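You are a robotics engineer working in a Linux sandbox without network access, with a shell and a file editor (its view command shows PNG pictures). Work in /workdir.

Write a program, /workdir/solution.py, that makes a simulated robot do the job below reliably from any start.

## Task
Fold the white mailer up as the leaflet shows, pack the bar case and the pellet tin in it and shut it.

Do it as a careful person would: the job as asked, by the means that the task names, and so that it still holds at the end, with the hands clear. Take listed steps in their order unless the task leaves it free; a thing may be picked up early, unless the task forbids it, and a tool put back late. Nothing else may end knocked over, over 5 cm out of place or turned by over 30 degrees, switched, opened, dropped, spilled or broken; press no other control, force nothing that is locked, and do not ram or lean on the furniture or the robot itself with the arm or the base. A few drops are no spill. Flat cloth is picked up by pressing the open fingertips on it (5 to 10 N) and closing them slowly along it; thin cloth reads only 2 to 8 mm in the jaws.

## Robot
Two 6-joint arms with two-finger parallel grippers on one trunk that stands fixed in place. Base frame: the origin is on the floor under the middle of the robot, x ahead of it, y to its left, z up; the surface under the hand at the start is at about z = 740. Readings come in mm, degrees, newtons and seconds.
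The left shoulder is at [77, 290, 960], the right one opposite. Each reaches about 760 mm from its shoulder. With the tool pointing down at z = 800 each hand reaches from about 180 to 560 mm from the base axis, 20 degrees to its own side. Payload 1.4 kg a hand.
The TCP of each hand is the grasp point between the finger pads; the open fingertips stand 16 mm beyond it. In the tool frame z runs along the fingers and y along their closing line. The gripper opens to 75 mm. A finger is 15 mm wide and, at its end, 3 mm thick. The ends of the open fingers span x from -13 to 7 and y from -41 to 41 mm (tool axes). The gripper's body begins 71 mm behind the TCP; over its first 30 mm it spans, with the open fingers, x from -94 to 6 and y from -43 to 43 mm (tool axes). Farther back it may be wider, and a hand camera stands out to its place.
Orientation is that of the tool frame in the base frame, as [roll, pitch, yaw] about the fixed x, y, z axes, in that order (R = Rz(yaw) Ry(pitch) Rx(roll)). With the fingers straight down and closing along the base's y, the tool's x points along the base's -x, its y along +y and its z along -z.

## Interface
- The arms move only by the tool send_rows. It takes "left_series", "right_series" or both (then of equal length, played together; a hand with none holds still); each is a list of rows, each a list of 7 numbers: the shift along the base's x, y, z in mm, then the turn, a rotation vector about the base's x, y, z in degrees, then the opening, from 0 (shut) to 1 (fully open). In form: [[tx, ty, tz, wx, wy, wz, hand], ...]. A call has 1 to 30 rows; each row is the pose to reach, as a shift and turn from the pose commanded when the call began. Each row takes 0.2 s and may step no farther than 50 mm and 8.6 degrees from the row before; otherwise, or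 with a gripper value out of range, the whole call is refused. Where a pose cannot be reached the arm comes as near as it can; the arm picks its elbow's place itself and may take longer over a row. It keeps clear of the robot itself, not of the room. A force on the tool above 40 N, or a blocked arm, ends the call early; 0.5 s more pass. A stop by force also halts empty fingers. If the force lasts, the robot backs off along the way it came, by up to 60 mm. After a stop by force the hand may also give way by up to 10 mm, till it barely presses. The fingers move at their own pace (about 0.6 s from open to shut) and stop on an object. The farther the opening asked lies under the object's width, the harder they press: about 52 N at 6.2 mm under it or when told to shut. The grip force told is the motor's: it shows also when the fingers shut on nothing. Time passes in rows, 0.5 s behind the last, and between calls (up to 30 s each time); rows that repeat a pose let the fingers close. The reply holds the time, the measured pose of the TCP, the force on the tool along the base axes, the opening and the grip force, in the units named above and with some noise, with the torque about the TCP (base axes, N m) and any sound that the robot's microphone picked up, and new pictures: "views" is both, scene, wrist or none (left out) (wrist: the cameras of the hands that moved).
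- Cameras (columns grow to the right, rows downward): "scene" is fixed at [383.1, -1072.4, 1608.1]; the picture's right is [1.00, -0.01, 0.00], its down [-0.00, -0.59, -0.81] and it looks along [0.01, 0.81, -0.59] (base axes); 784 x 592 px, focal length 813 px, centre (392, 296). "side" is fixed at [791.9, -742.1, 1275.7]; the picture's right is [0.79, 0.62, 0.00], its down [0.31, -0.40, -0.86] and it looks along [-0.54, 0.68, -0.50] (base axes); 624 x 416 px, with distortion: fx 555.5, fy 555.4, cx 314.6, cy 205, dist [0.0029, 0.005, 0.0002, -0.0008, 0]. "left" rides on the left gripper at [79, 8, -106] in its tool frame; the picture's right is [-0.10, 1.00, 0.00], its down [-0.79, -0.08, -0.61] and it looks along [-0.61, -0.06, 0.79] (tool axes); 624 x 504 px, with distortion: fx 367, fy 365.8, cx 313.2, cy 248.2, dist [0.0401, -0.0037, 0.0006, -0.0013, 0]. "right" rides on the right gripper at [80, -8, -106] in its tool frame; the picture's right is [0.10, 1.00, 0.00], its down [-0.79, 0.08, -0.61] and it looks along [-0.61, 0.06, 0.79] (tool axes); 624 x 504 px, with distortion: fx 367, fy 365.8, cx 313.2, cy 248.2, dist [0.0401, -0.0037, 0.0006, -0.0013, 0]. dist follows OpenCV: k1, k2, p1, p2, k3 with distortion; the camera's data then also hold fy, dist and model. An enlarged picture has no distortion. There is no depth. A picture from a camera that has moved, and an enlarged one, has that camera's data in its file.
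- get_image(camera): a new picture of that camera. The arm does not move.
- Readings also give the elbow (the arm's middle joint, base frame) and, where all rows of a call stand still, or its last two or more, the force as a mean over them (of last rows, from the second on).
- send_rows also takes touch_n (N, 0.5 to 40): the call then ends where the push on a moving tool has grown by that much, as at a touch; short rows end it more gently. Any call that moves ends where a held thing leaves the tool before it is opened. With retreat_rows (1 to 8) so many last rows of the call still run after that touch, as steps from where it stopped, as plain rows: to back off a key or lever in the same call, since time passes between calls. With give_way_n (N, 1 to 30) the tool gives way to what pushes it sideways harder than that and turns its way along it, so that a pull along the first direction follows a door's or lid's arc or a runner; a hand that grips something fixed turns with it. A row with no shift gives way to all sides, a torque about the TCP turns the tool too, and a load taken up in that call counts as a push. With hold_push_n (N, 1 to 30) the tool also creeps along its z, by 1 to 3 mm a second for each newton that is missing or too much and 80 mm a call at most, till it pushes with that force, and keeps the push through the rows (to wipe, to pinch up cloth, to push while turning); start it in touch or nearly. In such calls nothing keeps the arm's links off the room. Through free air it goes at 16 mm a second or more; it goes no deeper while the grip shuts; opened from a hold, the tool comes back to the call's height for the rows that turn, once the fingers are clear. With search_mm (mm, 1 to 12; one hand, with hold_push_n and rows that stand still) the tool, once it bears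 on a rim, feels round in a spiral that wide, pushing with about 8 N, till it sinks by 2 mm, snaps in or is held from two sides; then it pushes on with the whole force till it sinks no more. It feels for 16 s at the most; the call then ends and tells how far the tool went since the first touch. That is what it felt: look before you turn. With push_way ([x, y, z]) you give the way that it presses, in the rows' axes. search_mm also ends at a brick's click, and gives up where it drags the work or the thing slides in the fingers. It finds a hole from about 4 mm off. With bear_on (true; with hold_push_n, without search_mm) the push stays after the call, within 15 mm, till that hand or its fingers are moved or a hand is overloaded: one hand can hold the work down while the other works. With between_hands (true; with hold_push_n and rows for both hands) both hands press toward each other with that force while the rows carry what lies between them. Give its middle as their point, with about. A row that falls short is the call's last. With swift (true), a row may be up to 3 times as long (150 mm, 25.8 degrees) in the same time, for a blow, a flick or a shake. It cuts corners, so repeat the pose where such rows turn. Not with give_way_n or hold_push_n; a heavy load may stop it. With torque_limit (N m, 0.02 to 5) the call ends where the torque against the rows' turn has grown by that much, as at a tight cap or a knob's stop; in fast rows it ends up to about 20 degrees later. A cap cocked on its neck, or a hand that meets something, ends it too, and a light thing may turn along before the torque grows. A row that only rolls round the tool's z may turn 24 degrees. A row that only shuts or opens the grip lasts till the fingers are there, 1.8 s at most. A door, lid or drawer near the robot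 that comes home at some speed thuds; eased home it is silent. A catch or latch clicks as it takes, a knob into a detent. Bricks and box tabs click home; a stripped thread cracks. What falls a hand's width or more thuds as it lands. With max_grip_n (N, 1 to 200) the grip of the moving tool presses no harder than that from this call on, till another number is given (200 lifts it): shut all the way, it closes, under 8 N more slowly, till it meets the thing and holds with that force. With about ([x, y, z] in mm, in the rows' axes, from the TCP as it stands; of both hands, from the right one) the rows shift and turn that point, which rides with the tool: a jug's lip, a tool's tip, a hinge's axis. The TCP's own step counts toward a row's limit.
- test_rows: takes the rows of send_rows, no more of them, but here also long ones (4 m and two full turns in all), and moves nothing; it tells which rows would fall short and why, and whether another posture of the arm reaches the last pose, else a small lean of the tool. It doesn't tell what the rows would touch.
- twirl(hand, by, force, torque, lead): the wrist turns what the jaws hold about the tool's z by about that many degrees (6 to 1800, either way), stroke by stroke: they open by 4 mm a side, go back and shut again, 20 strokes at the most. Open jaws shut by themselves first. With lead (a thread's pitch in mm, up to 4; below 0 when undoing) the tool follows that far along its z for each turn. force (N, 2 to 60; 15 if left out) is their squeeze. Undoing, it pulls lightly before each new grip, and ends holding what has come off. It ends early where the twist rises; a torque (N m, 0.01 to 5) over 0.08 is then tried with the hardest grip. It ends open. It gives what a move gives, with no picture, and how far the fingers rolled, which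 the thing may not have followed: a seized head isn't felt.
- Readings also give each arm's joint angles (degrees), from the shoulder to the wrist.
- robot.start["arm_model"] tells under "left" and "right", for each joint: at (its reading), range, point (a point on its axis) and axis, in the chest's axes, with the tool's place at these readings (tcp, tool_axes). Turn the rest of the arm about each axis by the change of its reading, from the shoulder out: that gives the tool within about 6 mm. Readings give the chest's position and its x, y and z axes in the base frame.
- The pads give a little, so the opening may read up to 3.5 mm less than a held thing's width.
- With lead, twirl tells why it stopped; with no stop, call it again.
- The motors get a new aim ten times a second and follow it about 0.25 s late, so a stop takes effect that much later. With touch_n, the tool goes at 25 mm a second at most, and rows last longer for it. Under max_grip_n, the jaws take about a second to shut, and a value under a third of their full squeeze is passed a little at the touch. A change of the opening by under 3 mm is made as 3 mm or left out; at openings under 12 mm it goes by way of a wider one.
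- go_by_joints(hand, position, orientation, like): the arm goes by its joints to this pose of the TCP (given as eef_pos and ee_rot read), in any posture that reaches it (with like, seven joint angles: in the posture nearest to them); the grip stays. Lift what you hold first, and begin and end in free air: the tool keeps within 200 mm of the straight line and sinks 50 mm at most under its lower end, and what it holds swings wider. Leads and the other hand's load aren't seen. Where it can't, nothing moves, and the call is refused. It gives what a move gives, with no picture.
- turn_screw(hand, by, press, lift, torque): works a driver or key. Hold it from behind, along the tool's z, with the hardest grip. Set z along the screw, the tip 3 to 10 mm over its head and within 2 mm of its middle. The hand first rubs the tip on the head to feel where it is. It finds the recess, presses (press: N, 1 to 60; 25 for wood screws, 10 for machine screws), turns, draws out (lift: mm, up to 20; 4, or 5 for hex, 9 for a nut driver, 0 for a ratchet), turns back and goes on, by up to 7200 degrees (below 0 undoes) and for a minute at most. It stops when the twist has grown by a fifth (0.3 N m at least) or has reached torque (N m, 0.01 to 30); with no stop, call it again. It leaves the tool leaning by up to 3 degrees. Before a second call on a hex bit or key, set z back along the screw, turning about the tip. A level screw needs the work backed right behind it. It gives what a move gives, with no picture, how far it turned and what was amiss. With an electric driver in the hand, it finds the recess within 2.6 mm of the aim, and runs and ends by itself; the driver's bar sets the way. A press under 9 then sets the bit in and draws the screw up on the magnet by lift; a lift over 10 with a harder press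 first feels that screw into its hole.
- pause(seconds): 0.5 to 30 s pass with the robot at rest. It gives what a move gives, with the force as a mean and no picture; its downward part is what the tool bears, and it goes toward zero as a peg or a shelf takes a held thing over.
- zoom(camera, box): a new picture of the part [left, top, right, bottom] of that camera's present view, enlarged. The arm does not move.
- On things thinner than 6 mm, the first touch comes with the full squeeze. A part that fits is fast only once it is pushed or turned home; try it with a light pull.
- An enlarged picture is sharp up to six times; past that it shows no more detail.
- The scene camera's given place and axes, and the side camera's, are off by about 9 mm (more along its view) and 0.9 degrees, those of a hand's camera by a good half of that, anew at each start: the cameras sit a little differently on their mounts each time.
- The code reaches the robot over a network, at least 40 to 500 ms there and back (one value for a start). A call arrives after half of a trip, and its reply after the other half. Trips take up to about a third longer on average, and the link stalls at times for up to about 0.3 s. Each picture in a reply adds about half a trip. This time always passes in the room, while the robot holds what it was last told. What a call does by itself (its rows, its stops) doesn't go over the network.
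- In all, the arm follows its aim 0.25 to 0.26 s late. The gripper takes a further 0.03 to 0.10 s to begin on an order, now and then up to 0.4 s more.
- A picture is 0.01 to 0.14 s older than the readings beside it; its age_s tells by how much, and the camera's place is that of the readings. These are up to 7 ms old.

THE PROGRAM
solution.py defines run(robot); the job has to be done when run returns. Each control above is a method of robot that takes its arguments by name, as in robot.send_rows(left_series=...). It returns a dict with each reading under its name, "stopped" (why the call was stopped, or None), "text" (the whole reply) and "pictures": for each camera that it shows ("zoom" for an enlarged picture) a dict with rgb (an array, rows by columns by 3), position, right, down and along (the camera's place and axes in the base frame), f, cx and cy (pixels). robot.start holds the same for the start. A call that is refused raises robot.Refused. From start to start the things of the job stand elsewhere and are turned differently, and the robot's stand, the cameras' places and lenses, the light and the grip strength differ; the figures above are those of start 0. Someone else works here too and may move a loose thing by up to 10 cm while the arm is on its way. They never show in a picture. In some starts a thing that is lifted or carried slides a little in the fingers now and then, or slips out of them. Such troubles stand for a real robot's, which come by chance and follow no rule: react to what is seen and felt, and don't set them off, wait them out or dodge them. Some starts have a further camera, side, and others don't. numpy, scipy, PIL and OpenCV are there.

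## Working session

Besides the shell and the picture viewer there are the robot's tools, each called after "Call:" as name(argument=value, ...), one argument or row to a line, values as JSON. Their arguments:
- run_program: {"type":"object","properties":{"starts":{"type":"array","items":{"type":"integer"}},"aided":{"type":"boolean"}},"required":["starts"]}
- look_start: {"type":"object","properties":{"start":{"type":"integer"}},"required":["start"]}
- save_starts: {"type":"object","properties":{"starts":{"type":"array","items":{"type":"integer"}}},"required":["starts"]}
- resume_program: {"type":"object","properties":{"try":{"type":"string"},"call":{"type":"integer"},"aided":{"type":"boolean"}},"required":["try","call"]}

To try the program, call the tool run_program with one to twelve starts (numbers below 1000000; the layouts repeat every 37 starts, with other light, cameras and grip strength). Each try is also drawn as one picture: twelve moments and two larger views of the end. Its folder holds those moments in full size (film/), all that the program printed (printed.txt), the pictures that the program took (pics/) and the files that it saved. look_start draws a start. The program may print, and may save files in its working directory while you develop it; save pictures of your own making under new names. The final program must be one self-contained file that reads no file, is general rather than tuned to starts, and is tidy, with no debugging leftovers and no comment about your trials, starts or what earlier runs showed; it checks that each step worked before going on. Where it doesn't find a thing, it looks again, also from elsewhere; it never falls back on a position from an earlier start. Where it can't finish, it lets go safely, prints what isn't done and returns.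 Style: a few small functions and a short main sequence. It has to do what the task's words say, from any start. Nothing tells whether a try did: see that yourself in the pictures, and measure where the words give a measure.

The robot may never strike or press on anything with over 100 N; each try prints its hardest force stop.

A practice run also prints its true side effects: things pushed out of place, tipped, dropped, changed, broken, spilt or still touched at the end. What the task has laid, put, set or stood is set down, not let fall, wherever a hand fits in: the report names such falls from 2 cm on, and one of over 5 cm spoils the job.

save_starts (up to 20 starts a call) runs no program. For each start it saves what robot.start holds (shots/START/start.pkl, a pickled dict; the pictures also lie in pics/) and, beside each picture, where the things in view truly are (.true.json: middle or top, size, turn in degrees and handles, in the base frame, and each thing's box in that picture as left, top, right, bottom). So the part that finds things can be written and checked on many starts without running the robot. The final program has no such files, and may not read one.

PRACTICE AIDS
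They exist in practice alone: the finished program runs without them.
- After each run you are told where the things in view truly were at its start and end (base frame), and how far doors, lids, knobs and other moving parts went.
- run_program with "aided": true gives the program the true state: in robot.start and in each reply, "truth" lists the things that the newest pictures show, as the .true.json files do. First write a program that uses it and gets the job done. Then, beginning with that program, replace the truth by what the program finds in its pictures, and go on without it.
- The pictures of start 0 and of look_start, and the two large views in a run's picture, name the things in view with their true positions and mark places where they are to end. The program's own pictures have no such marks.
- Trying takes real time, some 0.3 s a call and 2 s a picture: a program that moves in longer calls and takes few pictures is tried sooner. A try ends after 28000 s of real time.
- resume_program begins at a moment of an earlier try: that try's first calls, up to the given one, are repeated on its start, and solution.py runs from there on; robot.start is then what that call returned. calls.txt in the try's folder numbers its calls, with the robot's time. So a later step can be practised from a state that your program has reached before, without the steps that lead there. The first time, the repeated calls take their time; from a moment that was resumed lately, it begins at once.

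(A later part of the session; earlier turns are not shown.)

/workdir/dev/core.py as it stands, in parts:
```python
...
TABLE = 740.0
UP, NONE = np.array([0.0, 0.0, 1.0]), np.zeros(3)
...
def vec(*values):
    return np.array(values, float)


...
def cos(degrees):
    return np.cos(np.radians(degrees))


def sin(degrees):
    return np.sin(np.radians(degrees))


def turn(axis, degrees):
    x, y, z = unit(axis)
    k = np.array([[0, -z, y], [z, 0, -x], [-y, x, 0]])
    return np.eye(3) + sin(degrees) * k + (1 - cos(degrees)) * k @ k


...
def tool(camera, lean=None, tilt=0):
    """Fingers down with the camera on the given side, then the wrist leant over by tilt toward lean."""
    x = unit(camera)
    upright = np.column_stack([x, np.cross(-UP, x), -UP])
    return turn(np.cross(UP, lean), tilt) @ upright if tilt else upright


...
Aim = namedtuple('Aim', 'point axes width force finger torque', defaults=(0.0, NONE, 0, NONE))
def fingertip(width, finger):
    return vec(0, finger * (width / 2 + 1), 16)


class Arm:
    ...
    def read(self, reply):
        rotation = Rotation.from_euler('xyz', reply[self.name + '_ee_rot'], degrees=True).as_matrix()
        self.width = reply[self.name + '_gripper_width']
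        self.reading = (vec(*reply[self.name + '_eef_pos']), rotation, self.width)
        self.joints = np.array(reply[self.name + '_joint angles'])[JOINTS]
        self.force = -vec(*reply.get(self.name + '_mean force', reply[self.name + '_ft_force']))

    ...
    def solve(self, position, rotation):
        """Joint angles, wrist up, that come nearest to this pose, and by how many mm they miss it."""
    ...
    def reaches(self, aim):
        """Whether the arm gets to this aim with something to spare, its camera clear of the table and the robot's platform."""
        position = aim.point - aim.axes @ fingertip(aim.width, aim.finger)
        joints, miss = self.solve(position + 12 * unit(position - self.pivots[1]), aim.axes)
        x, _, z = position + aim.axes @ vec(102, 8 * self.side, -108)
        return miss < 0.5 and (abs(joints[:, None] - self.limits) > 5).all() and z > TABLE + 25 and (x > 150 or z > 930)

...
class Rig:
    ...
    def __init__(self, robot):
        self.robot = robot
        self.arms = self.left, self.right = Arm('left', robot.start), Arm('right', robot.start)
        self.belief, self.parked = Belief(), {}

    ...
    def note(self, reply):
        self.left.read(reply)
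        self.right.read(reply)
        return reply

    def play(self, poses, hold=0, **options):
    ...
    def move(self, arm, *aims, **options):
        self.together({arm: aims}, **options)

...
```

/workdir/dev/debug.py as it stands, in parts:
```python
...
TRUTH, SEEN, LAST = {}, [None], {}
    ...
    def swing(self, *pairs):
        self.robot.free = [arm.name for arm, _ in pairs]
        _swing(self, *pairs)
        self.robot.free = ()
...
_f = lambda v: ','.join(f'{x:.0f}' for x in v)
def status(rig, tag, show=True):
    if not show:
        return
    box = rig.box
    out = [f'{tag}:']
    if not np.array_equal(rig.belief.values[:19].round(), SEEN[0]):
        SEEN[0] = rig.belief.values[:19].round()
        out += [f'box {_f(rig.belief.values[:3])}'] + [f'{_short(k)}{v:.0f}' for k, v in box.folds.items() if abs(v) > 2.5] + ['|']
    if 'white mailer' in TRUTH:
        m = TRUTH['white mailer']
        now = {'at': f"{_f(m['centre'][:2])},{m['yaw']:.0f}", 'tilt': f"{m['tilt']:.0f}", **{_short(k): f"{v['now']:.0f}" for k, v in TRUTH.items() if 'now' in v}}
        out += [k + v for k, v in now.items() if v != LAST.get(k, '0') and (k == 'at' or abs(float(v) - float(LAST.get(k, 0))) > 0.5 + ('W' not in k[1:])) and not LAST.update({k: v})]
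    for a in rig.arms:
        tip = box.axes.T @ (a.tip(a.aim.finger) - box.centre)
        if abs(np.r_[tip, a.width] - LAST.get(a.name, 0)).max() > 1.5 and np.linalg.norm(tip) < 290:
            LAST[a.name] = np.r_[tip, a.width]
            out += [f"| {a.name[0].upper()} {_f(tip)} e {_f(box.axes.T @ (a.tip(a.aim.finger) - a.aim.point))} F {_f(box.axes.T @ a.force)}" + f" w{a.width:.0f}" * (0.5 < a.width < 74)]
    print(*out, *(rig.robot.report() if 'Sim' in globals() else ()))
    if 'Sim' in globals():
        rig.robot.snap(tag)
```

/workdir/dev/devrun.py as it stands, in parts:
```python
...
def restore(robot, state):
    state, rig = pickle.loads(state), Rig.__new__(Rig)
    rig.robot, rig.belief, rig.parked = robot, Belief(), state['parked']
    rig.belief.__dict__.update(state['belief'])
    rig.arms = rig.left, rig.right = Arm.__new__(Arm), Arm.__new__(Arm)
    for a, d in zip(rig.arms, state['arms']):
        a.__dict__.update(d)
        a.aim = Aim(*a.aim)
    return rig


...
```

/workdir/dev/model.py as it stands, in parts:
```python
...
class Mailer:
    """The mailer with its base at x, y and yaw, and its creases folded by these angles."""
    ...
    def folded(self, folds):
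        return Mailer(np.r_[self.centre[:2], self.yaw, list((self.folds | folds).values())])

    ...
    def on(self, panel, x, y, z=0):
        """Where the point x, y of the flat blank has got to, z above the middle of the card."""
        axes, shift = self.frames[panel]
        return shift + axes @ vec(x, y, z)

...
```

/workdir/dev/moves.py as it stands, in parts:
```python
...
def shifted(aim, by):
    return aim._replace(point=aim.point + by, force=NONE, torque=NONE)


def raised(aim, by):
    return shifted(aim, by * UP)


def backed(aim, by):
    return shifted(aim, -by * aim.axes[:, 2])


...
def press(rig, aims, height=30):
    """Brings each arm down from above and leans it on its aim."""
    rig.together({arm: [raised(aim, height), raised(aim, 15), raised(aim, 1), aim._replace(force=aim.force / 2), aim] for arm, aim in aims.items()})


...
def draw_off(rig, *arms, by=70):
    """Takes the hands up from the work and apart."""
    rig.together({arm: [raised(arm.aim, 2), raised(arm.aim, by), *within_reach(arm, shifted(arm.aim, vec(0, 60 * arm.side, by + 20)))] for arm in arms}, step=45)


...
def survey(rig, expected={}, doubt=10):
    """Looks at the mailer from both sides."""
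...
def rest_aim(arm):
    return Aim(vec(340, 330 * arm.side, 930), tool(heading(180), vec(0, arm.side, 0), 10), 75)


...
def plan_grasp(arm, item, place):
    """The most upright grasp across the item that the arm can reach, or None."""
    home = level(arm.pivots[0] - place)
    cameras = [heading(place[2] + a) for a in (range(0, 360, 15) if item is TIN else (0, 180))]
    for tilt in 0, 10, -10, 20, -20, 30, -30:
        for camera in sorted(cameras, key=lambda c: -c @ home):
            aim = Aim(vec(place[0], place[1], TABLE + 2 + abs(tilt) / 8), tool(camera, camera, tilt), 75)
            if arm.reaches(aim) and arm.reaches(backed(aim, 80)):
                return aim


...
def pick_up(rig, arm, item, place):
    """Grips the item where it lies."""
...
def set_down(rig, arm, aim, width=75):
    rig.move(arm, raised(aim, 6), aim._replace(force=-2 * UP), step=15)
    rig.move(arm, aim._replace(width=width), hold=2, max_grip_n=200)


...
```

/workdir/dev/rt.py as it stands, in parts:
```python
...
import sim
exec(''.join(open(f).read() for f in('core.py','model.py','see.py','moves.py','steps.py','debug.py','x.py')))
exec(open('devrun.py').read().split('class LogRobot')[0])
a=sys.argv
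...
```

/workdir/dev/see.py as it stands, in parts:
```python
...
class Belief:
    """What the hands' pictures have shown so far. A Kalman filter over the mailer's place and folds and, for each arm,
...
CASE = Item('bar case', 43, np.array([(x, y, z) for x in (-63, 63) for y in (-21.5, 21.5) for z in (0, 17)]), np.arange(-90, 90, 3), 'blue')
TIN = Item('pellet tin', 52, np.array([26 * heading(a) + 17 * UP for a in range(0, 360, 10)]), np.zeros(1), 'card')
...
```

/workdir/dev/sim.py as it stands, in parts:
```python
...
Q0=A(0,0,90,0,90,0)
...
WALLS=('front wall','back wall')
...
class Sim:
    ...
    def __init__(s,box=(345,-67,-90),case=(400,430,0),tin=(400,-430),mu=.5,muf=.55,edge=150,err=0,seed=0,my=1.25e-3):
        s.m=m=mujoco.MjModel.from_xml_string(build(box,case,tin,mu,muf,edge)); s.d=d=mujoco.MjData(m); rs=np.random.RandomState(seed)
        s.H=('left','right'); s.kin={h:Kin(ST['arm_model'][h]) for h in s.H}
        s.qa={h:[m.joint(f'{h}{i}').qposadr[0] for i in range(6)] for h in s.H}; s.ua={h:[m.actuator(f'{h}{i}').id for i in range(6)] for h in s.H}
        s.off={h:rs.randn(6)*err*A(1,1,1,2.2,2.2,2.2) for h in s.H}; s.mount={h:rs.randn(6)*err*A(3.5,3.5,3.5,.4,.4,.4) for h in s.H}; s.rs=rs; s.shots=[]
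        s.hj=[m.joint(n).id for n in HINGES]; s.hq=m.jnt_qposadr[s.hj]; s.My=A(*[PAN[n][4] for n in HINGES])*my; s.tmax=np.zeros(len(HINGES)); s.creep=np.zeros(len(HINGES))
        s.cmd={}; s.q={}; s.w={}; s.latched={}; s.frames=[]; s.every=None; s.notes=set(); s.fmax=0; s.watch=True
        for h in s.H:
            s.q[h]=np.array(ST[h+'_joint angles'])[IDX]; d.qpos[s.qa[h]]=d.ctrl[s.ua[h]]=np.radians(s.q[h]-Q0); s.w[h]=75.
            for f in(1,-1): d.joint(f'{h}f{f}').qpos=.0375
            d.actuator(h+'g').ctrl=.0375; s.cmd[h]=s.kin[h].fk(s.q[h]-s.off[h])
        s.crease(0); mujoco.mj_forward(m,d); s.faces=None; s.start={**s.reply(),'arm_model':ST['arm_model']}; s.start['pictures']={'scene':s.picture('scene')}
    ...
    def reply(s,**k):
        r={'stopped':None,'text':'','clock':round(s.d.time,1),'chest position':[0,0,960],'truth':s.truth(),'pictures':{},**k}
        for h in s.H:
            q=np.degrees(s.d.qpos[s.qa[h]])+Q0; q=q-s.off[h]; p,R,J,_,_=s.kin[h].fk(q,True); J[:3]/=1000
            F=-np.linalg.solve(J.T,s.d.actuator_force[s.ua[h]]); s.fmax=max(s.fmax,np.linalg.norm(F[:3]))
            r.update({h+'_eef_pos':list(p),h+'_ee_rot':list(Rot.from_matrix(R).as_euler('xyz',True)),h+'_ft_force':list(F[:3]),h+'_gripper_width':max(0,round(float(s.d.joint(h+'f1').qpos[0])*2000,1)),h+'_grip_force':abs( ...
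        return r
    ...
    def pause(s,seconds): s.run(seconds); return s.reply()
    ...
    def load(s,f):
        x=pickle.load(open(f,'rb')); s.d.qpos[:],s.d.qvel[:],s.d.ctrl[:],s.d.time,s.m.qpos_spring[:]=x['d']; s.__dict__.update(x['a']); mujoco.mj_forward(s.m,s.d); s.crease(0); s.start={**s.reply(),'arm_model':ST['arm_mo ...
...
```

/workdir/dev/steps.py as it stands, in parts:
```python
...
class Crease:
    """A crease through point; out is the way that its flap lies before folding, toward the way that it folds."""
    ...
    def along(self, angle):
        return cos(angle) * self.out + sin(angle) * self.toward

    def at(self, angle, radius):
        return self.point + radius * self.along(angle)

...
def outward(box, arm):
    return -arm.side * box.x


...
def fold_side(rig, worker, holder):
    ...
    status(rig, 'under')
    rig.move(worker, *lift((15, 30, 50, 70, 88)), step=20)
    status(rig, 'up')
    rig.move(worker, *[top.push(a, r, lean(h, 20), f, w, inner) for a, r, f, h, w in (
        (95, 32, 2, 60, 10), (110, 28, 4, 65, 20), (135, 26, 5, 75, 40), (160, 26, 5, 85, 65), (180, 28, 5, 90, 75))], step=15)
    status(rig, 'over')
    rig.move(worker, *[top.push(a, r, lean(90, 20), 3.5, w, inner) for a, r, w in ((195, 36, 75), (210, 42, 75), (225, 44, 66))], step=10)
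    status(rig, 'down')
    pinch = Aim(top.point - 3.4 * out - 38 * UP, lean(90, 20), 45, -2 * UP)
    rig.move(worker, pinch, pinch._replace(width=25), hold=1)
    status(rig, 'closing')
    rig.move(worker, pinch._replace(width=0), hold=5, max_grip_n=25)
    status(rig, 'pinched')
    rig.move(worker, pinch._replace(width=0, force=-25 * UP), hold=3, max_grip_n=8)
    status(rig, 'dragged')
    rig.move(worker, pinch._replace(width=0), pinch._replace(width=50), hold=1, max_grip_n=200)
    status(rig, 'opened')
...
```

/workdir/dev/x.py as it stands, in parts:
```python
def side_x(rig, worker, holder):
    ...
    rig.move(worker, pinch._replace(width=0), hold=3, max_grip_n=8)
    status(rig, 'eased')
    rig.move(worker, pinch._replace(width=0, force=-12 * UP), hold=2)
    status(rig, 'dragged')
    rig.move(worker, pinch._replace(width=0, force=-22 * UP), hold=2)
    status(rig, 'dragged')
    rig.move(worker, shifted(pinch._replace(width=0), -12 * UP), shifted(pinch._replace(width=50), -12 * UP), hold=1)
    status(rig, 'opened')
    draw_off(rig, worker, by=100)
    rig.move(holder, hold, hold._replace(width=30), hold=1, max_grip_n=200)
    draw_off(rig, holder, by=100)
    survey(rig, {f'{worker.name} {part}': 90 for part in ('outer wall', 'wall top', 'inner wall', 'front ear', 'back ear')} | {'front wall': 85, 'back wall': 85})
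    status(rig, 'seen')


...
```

```bash
cd /workdir/dev; export OMP_NUM_THREADS=1; python3 - <<'E'
import pickle
L=pickle.load(open('../runs/027_start25/log.pkl','rb'))[0]
for n,k,r,c in L:
    if 'click' in r.get('text',''): print(c,[x for x in r.keys() if not x.startswith(('left','right','chest'))], repr(r.get('heard')))
E
cat > t7.py <<'E'
exec(''.join(open(f).read() for f in('core.py','model.py','see.py','moves.py','steps.py')))
import pickle
ST=pickle.load(open('/workdir/shots/24/start.pkl','rb')); R=Arm('right',ST); L=Arm('left',ST)
def mk(x,lid,**k):
    b=Mailer(np.r_[x,0,-90,np.zeros(16)]); return b.folded({'front wall':90,'back wall':88,'lid':lid,**k})
def marg(arm,a):
    p=a.point-a.axes@fingertip(a.width,a.finger); j,m=arm.solve(p,a.axes); return j.round().astype(int),round(m),arm.reaches(a)
E
cat t7.py - > /tmp/t.py <<'E'
for X in 340,370:
 for cam in 1,-1:
  for beta in 30,40,50,60,70:
    s=''
    for lid in -15,:
        box=mk(X,lid); ax=box.frames['lid'][0]; out=outward(box,R); t=Crease(box.on('lid',25,219.5),ax[:,1],ax[:,2])
        for a in 0,25,50,75,100,120:
            z=-(cos(beta)*t.along(a)+sin(beta)*out); x=cam*(sin(beta)*t.along(a)-cos(beta)*out)
            A=Aim(t.at(a,28),np.column_stack([x,np.cross(z,x),z])); j,m,ok=marg(R,A)
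            if a==0: s+='+' if R.reaches(backed(A,50)) else '-'
            s+=f' {"Y" if ok else "n"}{j[3]},{j[4]},{j[5]}'
    print(X,cam,beta,s)
E
python3 /tmp/t.py
```

```text
144 ['stopped', 'text', 'clock', 'heard', 'truth', 'pictures'] 'click, click'
340 1 30 - Y76,56,112 n39,66,115 n4,77,114 Y-39,89,107 n-88,95,94 n-88,94,83
340 1 40 + n65,47,112 n30,55,114 Y-5,65,111 Y-45,73,104 n-88,78,93 n-88,78,84
340 1 50 + n54,38,114 n20,45,114 Y-13,53,110 Y-51,59,103 n-88,63,93 n-88,62,84
340 1 60 + n40,29,118 n8,35,116 Y-23,41,111 Y-56,46,103 n-88,48,93 n-88,48,85
340 1 70 + n18,20,118 n-8,26,118 n-34,30,115 Y-60,34,104 n-85,35,93 n-88,35,84
340 -1 30 - n88,56,-58 Y47,69,-55 Y12,86,-56 Y-30,103,-66 n-87,114,-84 n-88,112,-101
340 -1 40 - Y76,47,-58 Y37,59,-56 Y3,74,-59 Y-38,89,-69 n-88,98,-85 n-88,97,-100
340 -1 50 + Y62,39,-56 Y27,49,-56 Y-6,62,-60 Y-45,74,-70 n-88,81,-85 n-88,80,-99
340 -1 60 + Y48,30,-52 Y15,39,-54 Y-16,49,-61 Y-53,58,-71 n-88,63,-86 n-88,63,-98
340 -1 70 + Y27,22,-43 Y0,29,-49 Y-28,37,-58 Y-60,43,-71 n-88,47,-86 n-88,46,-98
370 1 30 - n83,56,111 n43,65,113 Y6,76,112 Y-37,86,105 n-88,92,94 n-88,91,83
370 1 40 - Y71,47,111 Y34,55,112 Y-2,63,110 Y-43,71,103 n-88,75,93 n-88,75,84
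370 1 50 + Y60,38,112 n24,44,112 Y-10,51,109 Y-48,57,102 n-87,60,93 n-88,60,85
370 1 60 + n46,29,116 n13,34,115 Y-19,40,110 Y-51,44,102 Y-84,47,93 n-88,46,85
370 1 70 + n25,20,118 n-3,25,118 n-29,29,113 Y-55,33,104 Y-80,34,93 n-88,34,84
370 -1 30 - n88,56,-60 Y50,69,-57 Y13,84,-59 Y-29,100,-68 Y-85,109,-84 n-88,108,-100
370 -1 40 - n88,47,-60 Y41,59,-58 Y4,72,-61 Y-37,85,-70 n-88,93,-85 n-88,92,-99
370 -1 50 - Y70,38,-58 Y31,48,-58 Y-4,60,-62 Y-44,70,-72 n-88,77,-86 n-88,76,-98
370 -1 60 + Y55,30,-54 Y20,38,-56 Y-13,47,-62 Y-50,55,-73 n-88,60,-86 n-88,59,-97
370 -1 70 + Y34,21,-46 Y5,28,-51 Y-24,35,-60 Y-57,41,-72 n-88,44,-86 n-88,44,-98
```

```bash
cd /workdir/dev; export OMP_NUM_THREADS=1; cat t7.py - > /tmp/t.py <<'E'
for X in 335,360,385:
 for cam in -1,:
  for beta in 50,60,70:
    s=''
    for a,lid in (0,-22),(0,-10),(25,-18),(50,-26),(75,-35),(100,-43),(112,-47):
            box=mk(X,lid); ax=box.frames['lid'][0]; out=outward(box,R); t=Crease(box.on('lid',30,219.5),ax[:,1],ax[:,2])
            z=-(cos(beta)*t.along(a)+sin(beta)*out); x=cam*(sin(beta)*t.along(a)-cos(beta)*out)
            A=Aim(t.at(a,28),np.column_stack([x,np.cross(z,x),z])); j,m,ok=marg(R,A)
            if a==0: s+=' +' if R.reaches(backed(A,60)) else ' -'
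            s+=f' {"Y" if ok else "n"}{j[2]},{j[3]},{j[4]}'
    print(X,cam,beta,s)
print('wing')
for X in 335,385:
 for cam in 1,-1:
  for lean in 40,55,70:
    s=''
    for lid,a in (-20,-40),(-5,45),(5,100),(0,170),(-35,170):
        box=mk(X,lid); ax=box.frames['lid'][0]; out=outward(box,R); w=Crease(box.on('lid',86.8,175),out,ax[:,2])
        z=-(cos(lean)*ax[:,1]+sin(lean)*out); x=cam*(sin(lean)*ax[:,1]-cos(lean)*out)
        A=Aim(w.at(a,40),np.column_stack([x,np.cross(z,x),z])); j,m,ok=marg(R,A)
        s+=f' {"Y" if ok else "n"}{j[2]},{j[3]},{j[4]},{j[5]}'
    print(X,cam,lean,s)
E
python3 /tmp/t.py
```

```text
335 -1 50  - Y54,76,36 + Y82,53,41 Y100,31,48 Y117,8,55 Y131,-15,62 Y143,-45,68 Y147,-61,70
335 -1 60  - Y70,60,27 + Y93,40,32 Y108,20,37 Y122,-2,43 Y134,-24,48 Y143,-52,53 Y146,-66,55
335 -1 70  + Y86,38,19 + Y104,21,23 Y115,4,28 Y126,-15,32 Y134,-34,36 Y141,-58,39 Y143,-70,40
360 -1 50  - n33,87,36 + Y72,58,40 Y93,34,47 Y111,11,54 Y126,-13,60 Y138,-43,66 Y141,-58,68
360 -1 60  - Y57,67,27 + Y84,45,31 Y100,23,37 Y116,1,42 Y128,-22,47 Y138,-49,51 Y140,-62,53
360 -1 70  + Y75,45,19 + Y96,26,22 Y108,8,27 Y119,-11,31 Y128,-31,35 Y135,-55,38 Y137,-66,39
385 -1 50  - n2,88,36 - Y61,64,40 Y85,38,46 Y105,14,53 Y120,-11,59 Y132,-40,64 Y136,-55,66
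385 -1 60  - n38,78,27 + Y74,50,31 Y93,27,36 Y109,4,41 Y122,-19,46 Y132,-45,50 Y134,-58,51
385 -1 70  - Y63,52,19 + Y87,31,22 Y100,12,26 Y112,-8,30 Y122,-28,33 Y129,-51,36 Y131,-62,37
wing
335 1 40  Y82,68,49,95 Y117,41,50,98 Y132,19,52,107 Y117,27,52,112 Y70,80,43,106
335 1 55  Y89,61,35,92 Y120,34,35,93 Y135,7,36,105 n123,12,37,113 Y85,64,30,108
335 1 70  Y94,55,20,88 Y122,28,20,89 Y137,-11,21,109 n128,-12,23,118 n102,37,16,118
335 -1 40  Y67,75,46,-74 Y109,45,50,-68 Y124,24,56,-58 Y106,32,54,-56 n35,88,40,-65
335 -1 55  Y78,66,33,-77 Y116,37,35,-72 Y132,12,40,-60 Y117,17,40,-55 Y64,73,28,-62
335 -1 70  Y86,59,19,-80 Y121,29,20,-75 Y139,-6,24,-58 Y126,-5,25,-49 Y86,45,16,-50
385 1 40  Y58,80,49,95 Y102,47,50,97 Y118,25,52,105 Y102,34,51,109 n36,88,44,104
385 1 55  Y68,72,35,92 Y106,41,35,93 Y122,14,36,103 Y108,20,36,110 Y2,88,30,105
385 1 70  Y75,65,20,89 Y108,36,20,89 Y124,0,21,106 n113,0,22,118 n2,88,16,114
385 -1 40  n32,88,47,-75 Y94,51,50,-70 Y111,30,55,-62 Y92,40,53,-60 n2,88,41,-68
385 -1 55  Y52,80,33,-78 Y101,44,35,-74 Y119,18,39,-64 Y102,25,38,-59 n4,88,28,-65
385 -1 70  Y64,71,19,-81 Y106,37,20,-77 Y125,3,23,-61 Y112,5,24,-53 Y62,61,16,-55
```

```bash
cd /workdir/dev; export OMP_NUM_THREADS=1; cp -r /workdir/dev /workdir/dev_bak1; python3 - <<'E'
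s=open('core.py').read()
s=s.replace("self.belief, self.parked = Belief(), {}","self.belief, self.parked, self.clicks = Belief(), {}, 0")
s=s.replace("""        self.right.read(reply)
        return reply""","""        self.right.read(reply)
        self.clicks += (reply.get('heard') or '').count('click')
        return reply""")
open('core.py','w').write(s)
s=open('devrun.py').read()
s=s.replace("rig.robot, rig.belief, rig.parked = robot, Belief(), state['parked']","rig.robot, rig.belief, rig.parked, rig.clicks = robot, Belief(), state['parked'], 0")
open('devrun.py','w').write(s)
s=open('sim.py').read()
s=s.replace("""        for h in s.H:
            q=np.degrees(s.d.qpos[s.qa[h]])+Q0; q=q-s.off[h]; p,R,J""","""        if any(t>getattr(s,'told',s.d.time) for t in s.latched.values()): r['heard']='click, click'; r['text']='heard: click, click'
        s.told=s.d.time
        for h in s.H:
            q=np.degrees(s.d.qpos[s.qa[h]])+Q0; q=q-s.off[h]; p,R,J""")
s=s.replace("""range="-120 {143 if n in WALLS else 155}\"""","""range="-120 {143 if n in WALLS else 168 if 'wing' in n else 155}\"""")
open('sim.py','w').write(s)
s=open('moves.py').read()
s=s.replace('''"""The most upright grasp across the item that the arm can reach, or None."""''','''"""A grasp across the item that the arm can reach, if possible with a slight lean toward the camera, or None."""''')
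s=s.replace("for tilt in 0, 10, -10, 20, -20, 30, -30:","for tilt in 15, 5, 25, -5, -15, 30, -30:")
open('moves.py','w').write(s)
s=open('steps.py').read()
a=s.index("    pinch = Aim(top.point - 3.4"); b=s.index("    draw_off(rig, worker, by=100)\n    rig.move(holder, hold, hold._replace(width=30)")
s=s[:a]+'''    pinch = Aim(top.point - 5 * out - 39 * UP, lean(90, 20), 0, -2 * UP)
    rig.move(worker, pinch._replace(width=45), pinch._replace(width=25), hold=1)
    rig.move(worker, pinch, hold=5, max_grip_n=200)
    status(rig, 'pinched')
    rig.move(worker, pinch, hold=2, max_grip_n=14)
    rig.move(worker, pinch._replace(force=-28 * UP), hold=2, step=20)
    status(rig, 'dragged')
    rig.move(worker, *[shifted(pinch, -10 * UP)._replace(width=w) for w in (0, 50)], hold=1)
    status(rig, 'opened')
'''+s[b:]
s+='''

# ---------------------------------------------------------------- packing and shutting

def fetch(rig, arm, item, camera, x, y):
    """Brings the item from where it is parked to above this place in the box; gives the aim that sets it down there."""
    pick_up(rig, arm, item, rig.parked[item.name])
    grasp, box = arm.aim, rig.box
    axes = turn(UP, np.degrees(np.arctan2(*camera[1::-1]) - np.arctan2(*grasp.axes[1::-1, 0]))) @ grasp.axes
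    aim = Aim(box.at(x, y, grasp.point[2] - TABLE + 3), axes, 0)
    beside = shifted(aim, 200 * outward(box, arm))
    rig.move(arm, raised(grasp, 13), step=7)
    rig.swing((arm, raised(beside, 12)))
    rig.move(arm, raised(beside, 78), raised(aim, 78))
    status(rig, 'fetched')
    return aim


def pack_case(rig):
    """Lays the case in the box and shoves it up to the back wall, by opening the fingers between it and the front wall."""
    box, arm = rig.box, rig.left
    aim = fetch(rig, arm, CASE, outward(box, arm), 0, 9)
    set_down(rig, arm, aim, 54)
    status(rig, 'laid')
    shove = Aim(box.at(0, -30, 8), tool(-box.x, -box.x, 15))
    rig.move(arm, raised(arm.aim, 28), raised(shove, 70), raised(shove, 25), shove, step=20)
    status(rig, 'before')
    rig.move(arm, shifted(shove, 14 * box.y)._replace(width=43), hold=1, step=5)
    status(rig, 'shoved')
    rig.move(arm, shifted(shove, 8 * box.y)._replace(width=20))
    draw_off(rig, arm, by=110)
    survey(rig)
    status(rig, 'seen')


def pack_tin(rig):
    """Lowers the tin along the front wall, and slides it up to the case, so that it leaves room for the tuck flap."""
    box, arm = rig.box, rig.right
    aim = fetch(rig, arm, TIN, -box.y, 0, -16)
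    front, back = shifted(aim, -12 * box.y), shifted(aim, 2 * box.y)
    rig.move(arm, raised(aim, 24), raised(front, 24), raised(front, 8), raised(back, 3), step=12)
    status(rig, 'in')
    set_down(rig, arm, back, 66)
    status(rig, 'laid')
    draw_off(rig, arm, by=110)
    survey(rig)
    status(rig, 'seen')


def hand_beside(up, out, lean, camera):
    """Tool axes in the plane of a panel, leant from up toward out, with the camera inward (1) or outward (-1)."""
    x, z = camera * (sin(lean) * up - cos(lean) * out), -cos(lean) * up - sin(lean) * out
    return np.column_stack([x, np.cross(z, x), z])


def hold_floor(rig, arm):
    """Presses the packed box down, beside the tin."""
    box, out = rig.box, outward(rig.box, arm)
    return Aim(box.at(0, -16, 3) + 45 * out, turn(box.x, 10) @ tool(out, out, 25), 0, -18 * UP)


def fold_tuck(rig, worker, holder):
    """Grips the tuck flap from the side and rolls it over, while the lid is bent back to keep it within reach."""
    box, path, hold = rig.box, [], hold_floor(rig, holder)
    for angle in np.linspace(box.folds['tuck flap'], 108, 7):
        bent = box.folded({'lid': np.interp(angle, (0, 108), (box.folds['lid'], -45))})
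        tuck = Crease(bent.on('lid', -35 * worker.side, 219.5), *bent.frames['lid'][0].T[1:])
        path.append(Aim(tuck.at(angle, 25), hand_beside(tuck.along(angle), outward(box, worker), 62, -1)))
    first, last = (aim._replace(width=40) for aim in (path[0], path[-2]))
    rig.swing((holder, raised(hold, 130)), (worker, backed(first, 75)))
    press(rig, {holder: hold})
    rig.move(worker, first)
    rig.move(worker, path[0], hold=3, max_grip_n=30)
    status(rig, 'gripped')
    rig.move(worker, *path, hold=2, step=15)
    status(rig, 'rolled')
    rig.move(worker, path[-2], last, backed(last, 75), step=20, max_grip_n=200)
    status(rig, 'let go')
    draw_off(rig, holder, by=110)
    survey(rig, {'tuck flap': 55, 'lid': -20})
    status(rig, 'seen')


def fold_wing(rig, worker, holder):
    """Pushes a wing round with one finger, while the other stays behind the lid, and pinches it against the lid."""
    box, out, hold = rig.box, outward(rig.box, worker), hold_floor(rig, holder)

    def push(angle, give, force, width):
        bent = box.folded({'lid': box.folds['lid'] + give})
        up, inward = bent.frames['lid'][0].T[1:]
        axes = hand_beside(up, out, 50, 1)
        wing = Crease(bent.on('lid', -86.8 * worker.side, 167), out, inward)
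        return wing.push(angle, 38, axes, force, width, np.sign(axes[:, 1] @ inward))
    path = [push(*stage) for stage in ((-35, 0, 0, 0), (0, 6, 1, 0), (25, 15, 2, 10), (50, 15, 2.5, 35), (75, 8, 3, 55), (100, 0, 3, 60), (125, -4, 3, 50), (150, -4, 2, 30))]
    rig.swing((holder, raised(hold, 130)), (worker, backed(path[0], 50)))
    press(rig, {holder: hold})
    for a in path:
        rig.move(worker, a, step=12)
        status(rig, 'wing')
    pinch = push(176, -4, 0, 0)
    rig.move(worker, pinch, hold=4, max_grip_n=20)
    rig.robot.pause(seconds=15)
    status(rig, 'pinched')
    rig.move(worker, push(150, -4, 0, 35), push(120, -4, 0, 65), push(90, -4, 0, 75), backed(push(80, -4, 0, 75), 50), step=25, max_grip_n=200)
    status(rig, 'let go')
    draw_off(rig, holder, by=110)
    survey(rig, {f'{worker.name} lid wing': 90, 'lid': -18})
    status(rig, 'seen')


def shut_lid(rig, worker, holder):
    """Draws the lid down by the tuck flap, pinches the flap in behind the front wall, and presses the lid home."""
    box, out = rig.box, outward(rig.box, worker)
    hand = lambda pitch: turn(box.x, pitch) @ tool(out, out, 25)
    front = -np.sign(hand(0)[:, 1] @ box.y)
    lid_at = lambda angle, tuck=90: box.folded({'lid': angle + 90 - box.folds['back wall'], 'tuck flap': tuck})
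    on_tuck = lambda angle, tuck, pitch, width, back, down: Aim(lid_at(angle, tuck).on('tuck flap', 0, 252.5, -2.5), hand(pitch), width, back * box.y - down * UP, front)
    on_lid = lambda angle, pitch, width, down: Aim(lid_at(angle).on('lid', 0, 187, -2.5), hand(pitch), width, -down * UP, -front)
    rest = box.folds['lid'] + box.folds['back wall'] - 90, box.folds['tuck flap']
    first = on_tuck(*rest, 10, 60, 0, 0)
    stop = Aim(box.at(0, 62, 15), tool(-out, box.y - 2 * out, 50))
    rig.swing((holder, rest_aim(holder)), (worker, raised(first, 45)))
    for a in [first] + [on_tuck(*stage) for stage in ((-5, 68, 5, 60, -0.5, 1.5), (10, 78, 0, 60, -0.4, 2.4), (22, 85, -5, 55, 0, 3.5), (32, 95, 2, 40, 1, 4.3))]:
        rig.move(worker, a, step=12)
        status(rig, 'down')
    rig.swing((holder, shifted(stop, 40 * box.y + 40 * UP)))
    rig.move(holder, shifted(stop, 15 * box.y), stop, step=15)
    status(rig, 'stop')
    for a in [on_tuck(*stage) for stage in ((42, 108, 12, 38, 2.5, 4.5), (50, 117, 20, 36, 3.3, 4.5), (58, 117, 28, 36, 4, 4), (67, 113, 32, 38, 4, 4))]:
        rig.move(worker, a, step=8)
        status(rig, 'tuck')
    for a in on_lid(70, 15, 50, 5), on_lid(80, 0, 70, 7), on_lid(92, 0, 70, 16):
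        rig.move(worker, a, step=10)
        status(rig, 'home')
    rig.move(holder, shifted(stop, 40 * box.y + 40 * UP))
    rig.robot.pause(seconds=10)
    draw_off(rig, worker, holder)
    survey(rig, {'lid': 90, 'tuck flap': 90})
    status(rig, 'seen')
'''
open('steps.py','w').write(s)
s=open('debug.py').read()
s=s.replace("""        out += [k + v for k, v in now.items() if v != LAST.get(k, '0') and (k == 'at' or""","""        R = turn(UP, m['yaw'])
        for k in 'bar case', 'pellet tin':
            if k in TRUTH and np.linalg.norm(d := R.T @ (vec(*TRUTH[k]['centre']) - m['centre'])) < 130:
                now['@' + k[0]] = _f(d) + f",{(TRUTH[k]['yaw'] - m['yaw'] + 90) % 180 - 90:.0f}" * (k == 'bar case') + f" t{TRUTH[k]['tilt']:.0f}" * (TRUTH[k].get('tilt', 0) > 3)
        out += [k + v for k, v in now.items() if v != LAST.get(k, '0') and (k == 'at' or k[0] == '@' or""")
open('debug.py','w').write(s)
E
echo > x.py
timeout 570 python3 rt.py side2 case 'pack_case; pack_tin' '[((-420,-150,250),(0,0,60))]' 2>&1 | cut -c1-250
```

```text
bar case [380. 479. -80.] [380.  479.  -80.1]: box 355,2,-91 FW88 BW87 lid-22 RFE82 RBE82 ROW87 RWT95 RIW92 LFE82 LBE93 LOW86 LWT95 LIW92 | at355,2,-91 FW90 BW87 lid-20 RFE90 RBE90 ROW89 RWT96 RIW83 LFE90 LBE90 LOW89 LWT96 LIW83
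fetched: @b-0,7,85,0 | L 1,6,82 e 1,-3,-3 F 3,4,2 w43 SWING left finger 0 x bar case
laid: @b-2,5,10,0 | L 1,6,6 e 1,-3,-1 F -1,-0,-1 w54
before: | L -1,-32,6 e -1,-2,-2 F -1,-2,-1
shoved: at355,2,-90 @b0,31,10,-1 | L 1,-17,9 e 1,-1,1 F 2,4,-1 w43
seen: box 354,2,-90 FW87 BW88 lid-21 RFE82 RBE82 ROW88 RWT95 RIW92 LFE82 LBE93 LOW87 LWT95 LIW92 | ('hands', (6, 195.2, 'left j5', 'right rail'))
pellet tin [ 378. -478.    0.] [ 377. -477.    0.]:
fetched: @p-0,-13,87 | R -1,-18,83 e -1,-2,-2 F -3,3,1 w52 SWING right finger 0 x pellet tin
in: at359,2,-90 @b-1,31,10,0 @p2,-17,12 | R 1,-17,8 e 1,-3,-2 F -3,4,-0 w52
laid: @p2,-17,10 | R -1,-16,6 e -1,-2,-1 F 1,1,-1 w66
seen: box 358,2,-90 FW87 BW88 lid-22 RFE82 RBE82 ROW87 RWT95 RIW91 LFE82 LBE94 LOW87 LWT95 LIW92 | ('hands', (13, 219.6, 'left rail', 'right j5'))
```

```bash
cd /workdir/dev; export OMP_NUM_THREADS=1; 
timeout 570 python3 rt.py case wings 'fold_tuck(rig,R,L); fold_wing(rig,R,L); fold_wing(rig,L,R)' '[((-420,-150,300),(0,0,90))]' 2>&1 | cut -c1-250
```

```text
FAILED the right hand cannot reach [ 480. -100.  953.]
```

View /tmp/f.png

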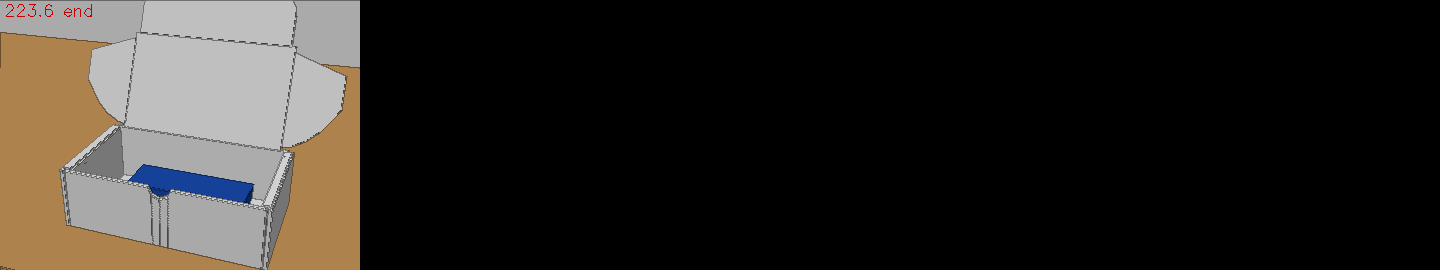

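```bash
cd /workdir/dev; export OMP_NUM_THREADS=1; python3 - <<'E'
s=open('steps.py').read()
s=s.replace("    box, path, hold = rig.box, [], hold_floor(rig, holder)","    box, out, path, hold = rig.box, outward(rig.box, worker), [], hold_floor(rig, holder)")
s=s.replace("hand_beside(tuck.along(angle), outward(box, worker), 62, -1)","hand_beside(tuck.along(angle), out, 68, -1)")
s=s.replace("(worker, backed(first, 75)))","(worker, shifted(first, 75 * out)))").replace("last, backed(last, 75), step=20","last, shifted(last, 75 * out), step=20")
open('steps.py','w').write(s)
E
timeout 570 python3 rt.py case wings 'fold_tuck(rig,R,L); fold_wing(rig,R,L); fold_wing(rig,L,R)' '[((-420,-150,300),(0,0,90))]' 2>&1 | cut -c1-250
```

```text
gripped: box 358,2,-90 FW87 BW88 lid-22 RFE82 RBE82 ROW87 RWT95 RIW91 LFE82 LBE94 LOW87 LWT95 LIW92 | at359,2,-90 FW90 BW87 lid-20 RFE90 RBE90 ROW89 RWT96 RIW83 LFE90 LBE90 LOW89 LWT96 LIW83 @b-1,31,10,0 @p2,-16,10 | L -46,-17,5 e -1,-1,2 F 1,-0,-24 
rolled: at360,3,-90 BW86 lid-37 TF103 RWT94 RIW84 LWT94 LIW84 @p2,-17,10 | R 31,107,151 e -4,-5,5 F -2,0,-4 w3
let go: lid-24 TF53 RIW85 RLW-1 @p2,-16,10 | R 110,110,156 e 0,-0,1 F 1,-3,1 w40
merits [403, 404]: at361,3,-89 lid-20 RLW-0 @b-0,31,10,0 @p3,-17,10 SWING right finger 0 x right lid wing
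seen: box 360,3,-89 FW87 BW86 lid-21 TF52 RFE82 RBE81 ROW87 RWT95 RIW91 LFE82 LBE94 LOW87 LWT95 LIW91 |
wing: RWT95 RIW84 LWT95 | R 116,101,100 e -0,-1,0 F -2,-6,1
wing: BW89 lid-16 RLW1 LIW83 | R 124,75,112 e -1,-3,1 F 0,-5,0
wing: at360,2,-90 BW90 lid-11 TF49 RWT96 RIW83 RLW12 LWT96 @b-2,31,10,0 @p2,-16,10 | R 124,59,115 e 1,6,-1 F -3,-7,1 w10 left j5 x tuck flap
wing: RLW43 @b-1,31,10,0 | R 116,43,118 e 3,3,-0 F -5,-5,1 w35 left j5 x tuck flap
wing: lid-16 TF52 RLW77 | R 100,38,121 e 0,-1,-1 F -3,4,-0 w55 left j5 x tuck flap
wing: lid-23 RLW105 @b-2,31,10,0 | R 85,46,123 e 1,1,-2 F -4,5,-0 w60
wing: at361,3,-89 BW86 lid-25 RLW128 @b-0,31,10,0 @p2,-17,10 | R 70,59,123 e 3,5,-1 F -4,6,-1 w50
wing: lid-30 RLW144 | R 59,68,119 e 3,4,1 F -3,5,-2 w30
pinched: lid-23 RLW180 | R 54,81,111 e 5,2,-0 F -4,2,-1 w3
let go: lid-20 RLW104 @p2,-16,10 | R 136,67,154 e 1,1,-0 F 1,6,-0
merits [413, 351]: RLW102
seen: box 361,3,-89 FW87 BW86 lid-21 TF54 RFE82 RBE81 RLW100 ROW87 RWT95 RIW91 LFE82 LBE94 LOW87 LWT95 LIW91 |
wing: | L -116,101,100 e 0,-1,0 F 2,-6,1 | R 46,-18,5 e 1,-2,2 F -1,-0,-24
wing: BW89 lid-16 RLW101 LLW1 | L -124,75,112 e 1,-3,1 F -0,-5,0
wing: BW90 lid-11 TF47 LLW12 @b-1,31,10,0 @p2,-17,10 | L -124,59,115 e -2,5,-1 F 3,-7,1 w10 right j5 x tuck flap
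wing: LLW43 @b-1,30,10,0 | L -116,43,118 e -2,3,-0 F 5,-5,1 w35 right j5 x tuck flap
wing: lid-16 TF52 LLW77 | L -100,37,121 e -0,-1,-1 F 3,4,-0 w55 right j5 x tuck flap
wing: lid-23 LLW104 @b-1,31,10,0 | L -85,46,123 e -1,1,-2 F 4,5,-0 w60
wing: BW86 lid-25 RLW102 LLW128 @b-0,31,10,0 @p2,-16,10 | L -70,59,123 e -3,5,-1 F 4,6,-1 w50
wing: at362,3,-89 lid-30 LLW144 @b-0,30,10,0 @p2,-17,10 | L -59,68,119 e -3,4,1 F 4,5,-2 w30
pinched: BW87 lid-23 LLW180 @b-0,31,10,0 | L -53,80,111 e -4,2,0 F 4,2,-1 w3
let go: at362,2,-90 BW86 lid-20 LLW104 @b-2,31,10,0 | L -136,67,154 e -1,1,-0 F -1,6,-0
merits [414, 358]: LLW101 @p2,-16,10
seen: box 362,2,-90 FW87 BW86 lid-20 TF55 RFE82 RBE82 RLW100 ROW87 RWT95 RIW91 LFE82 LBE94 LLW99 LOW87 LWT96 LIW91 |
```

```bash
cd /workdir/dev; export OMP_NUM_THREADS=1; python3 - <<'E'
s=open('steps.py').read()
s=s.replace("Aim(box.at(0, -16, 3) + 45 * out, turn(box.x, 10) @ tool(out, out, 25), 0, -18 * UP)","Aim(box.at(0, -9, 3) + 45 * out, turn(box.x, 20) @ tool(out, out, 25), 0, -18 * UP)")
s=s.replace("""    status(rig, 'let go')
    draw_off(rig, holder, by=110)
    survey(rig, {'tuck""","""    status(rig, 'let go')
    draw_off(rig, holder, worker, by=90)
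    survey(rig, {'tuck""")
open('steps.py','w').write(s)
E
timeout 570 python3 rt.py wings shut 'shut_lid(rig,R,L)' '[((-60,520,160),(0,0,90))]' 2>&1 | cut -c1-250
```

```text
down: box 362,2,-90 FW87 BW86 lid-20 TF55 RFE82 RBE82 RLW100 ROW87 RWT95 RIW91 LFE82 LBE94 LLW99 LOW87 LWT96 LIW91 | at362,2,-90 FW90 BW86 lid-20 TF54 RFE90 RBE90 ROW89 RWT96 RIW83 RLW102 LFE90 LBE90 LOW89 LWT96 LIW83 LLW101 @b-2,31,10,0 @p2,-16,10 |
down: BW90 lid-6 TF66 RLW101 | R 1,41,184 e 1,1,0 F 2,-6,-4 w60
down: lid9 TF78 | R 1,9,170 e 1,1,1 F 2,-5,-5 w60
down: lid24 TF83 | R 2,-17,153 e 2,-4,1 F -1,-1,-5 w55
down: lid39 TF88 | R 2,-37,129 e 2,-12,-4 F 3,-2,-5 w40
stop: at363,2,-90 RWT95 RIW84 @b-2,31,10,1 @p2,-17,10 | L -0,62,16 e -0,0,1 F -1,-7,0
tuck: at371,1,-88 lid52 TF91 @b-1,31,10,0 @p1,-17,10 | L 1,65,16 e 1,3,1 F -1,-5,1 | R 4,-40,107 e 4,-10,-6 F 2,0,-4 w38
tuck: at373,1,-88 BW89 lid61 TF94 @p2,-16,10 | L 1,68,16 e 1,6,1 F -1,-4,1 | R 5,-40,92 e 5,-9,-6 F 1,2,-5 w37
tuck: at375,0,-88 BW87 lid72 TF88 @b-1,31,10,1 | L 1,70,16 e 1,8,1 F -1,-3,1 | R 6,-41,79 e 6,-5,-6 F 2,2,-3 w36
tuck: at377,0,-87 BW89 lid78 TF80 @b-1,31,10,0 @p2,-17,10 | R 7,-46,63 e 7,-6,-7 F -0,4,-7 w38
home: at376,-0,-87 BW90 TF57 @b-0,30,10,0 | R 8,-12,80 e 8,-4,-10 F -2,2,-2 w50
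home: at375,-0,-87 lid86 TF52 @b-0,31,10,0 @p2,-16,10 | R 8,-13,70 e 8,-1,-7 F -2,3,-5 w70
home: TF36 | L 1,69,17 e 1,7,2 F -0,-3,0 | R 8,-13,69 e 8,1,6 F -1,-1,-25 w70
merits [357, 359]: lid46 TF56 left SHORT at 369s
seen: box 374,-0,-87 FW88 BW90 lid47 TF55 RFE82 RBE83 RLW100 ROW89 RWT96 RIW91 LFE82 LBE94 LLW100 LOW88 LWT96 LIW91 |
```

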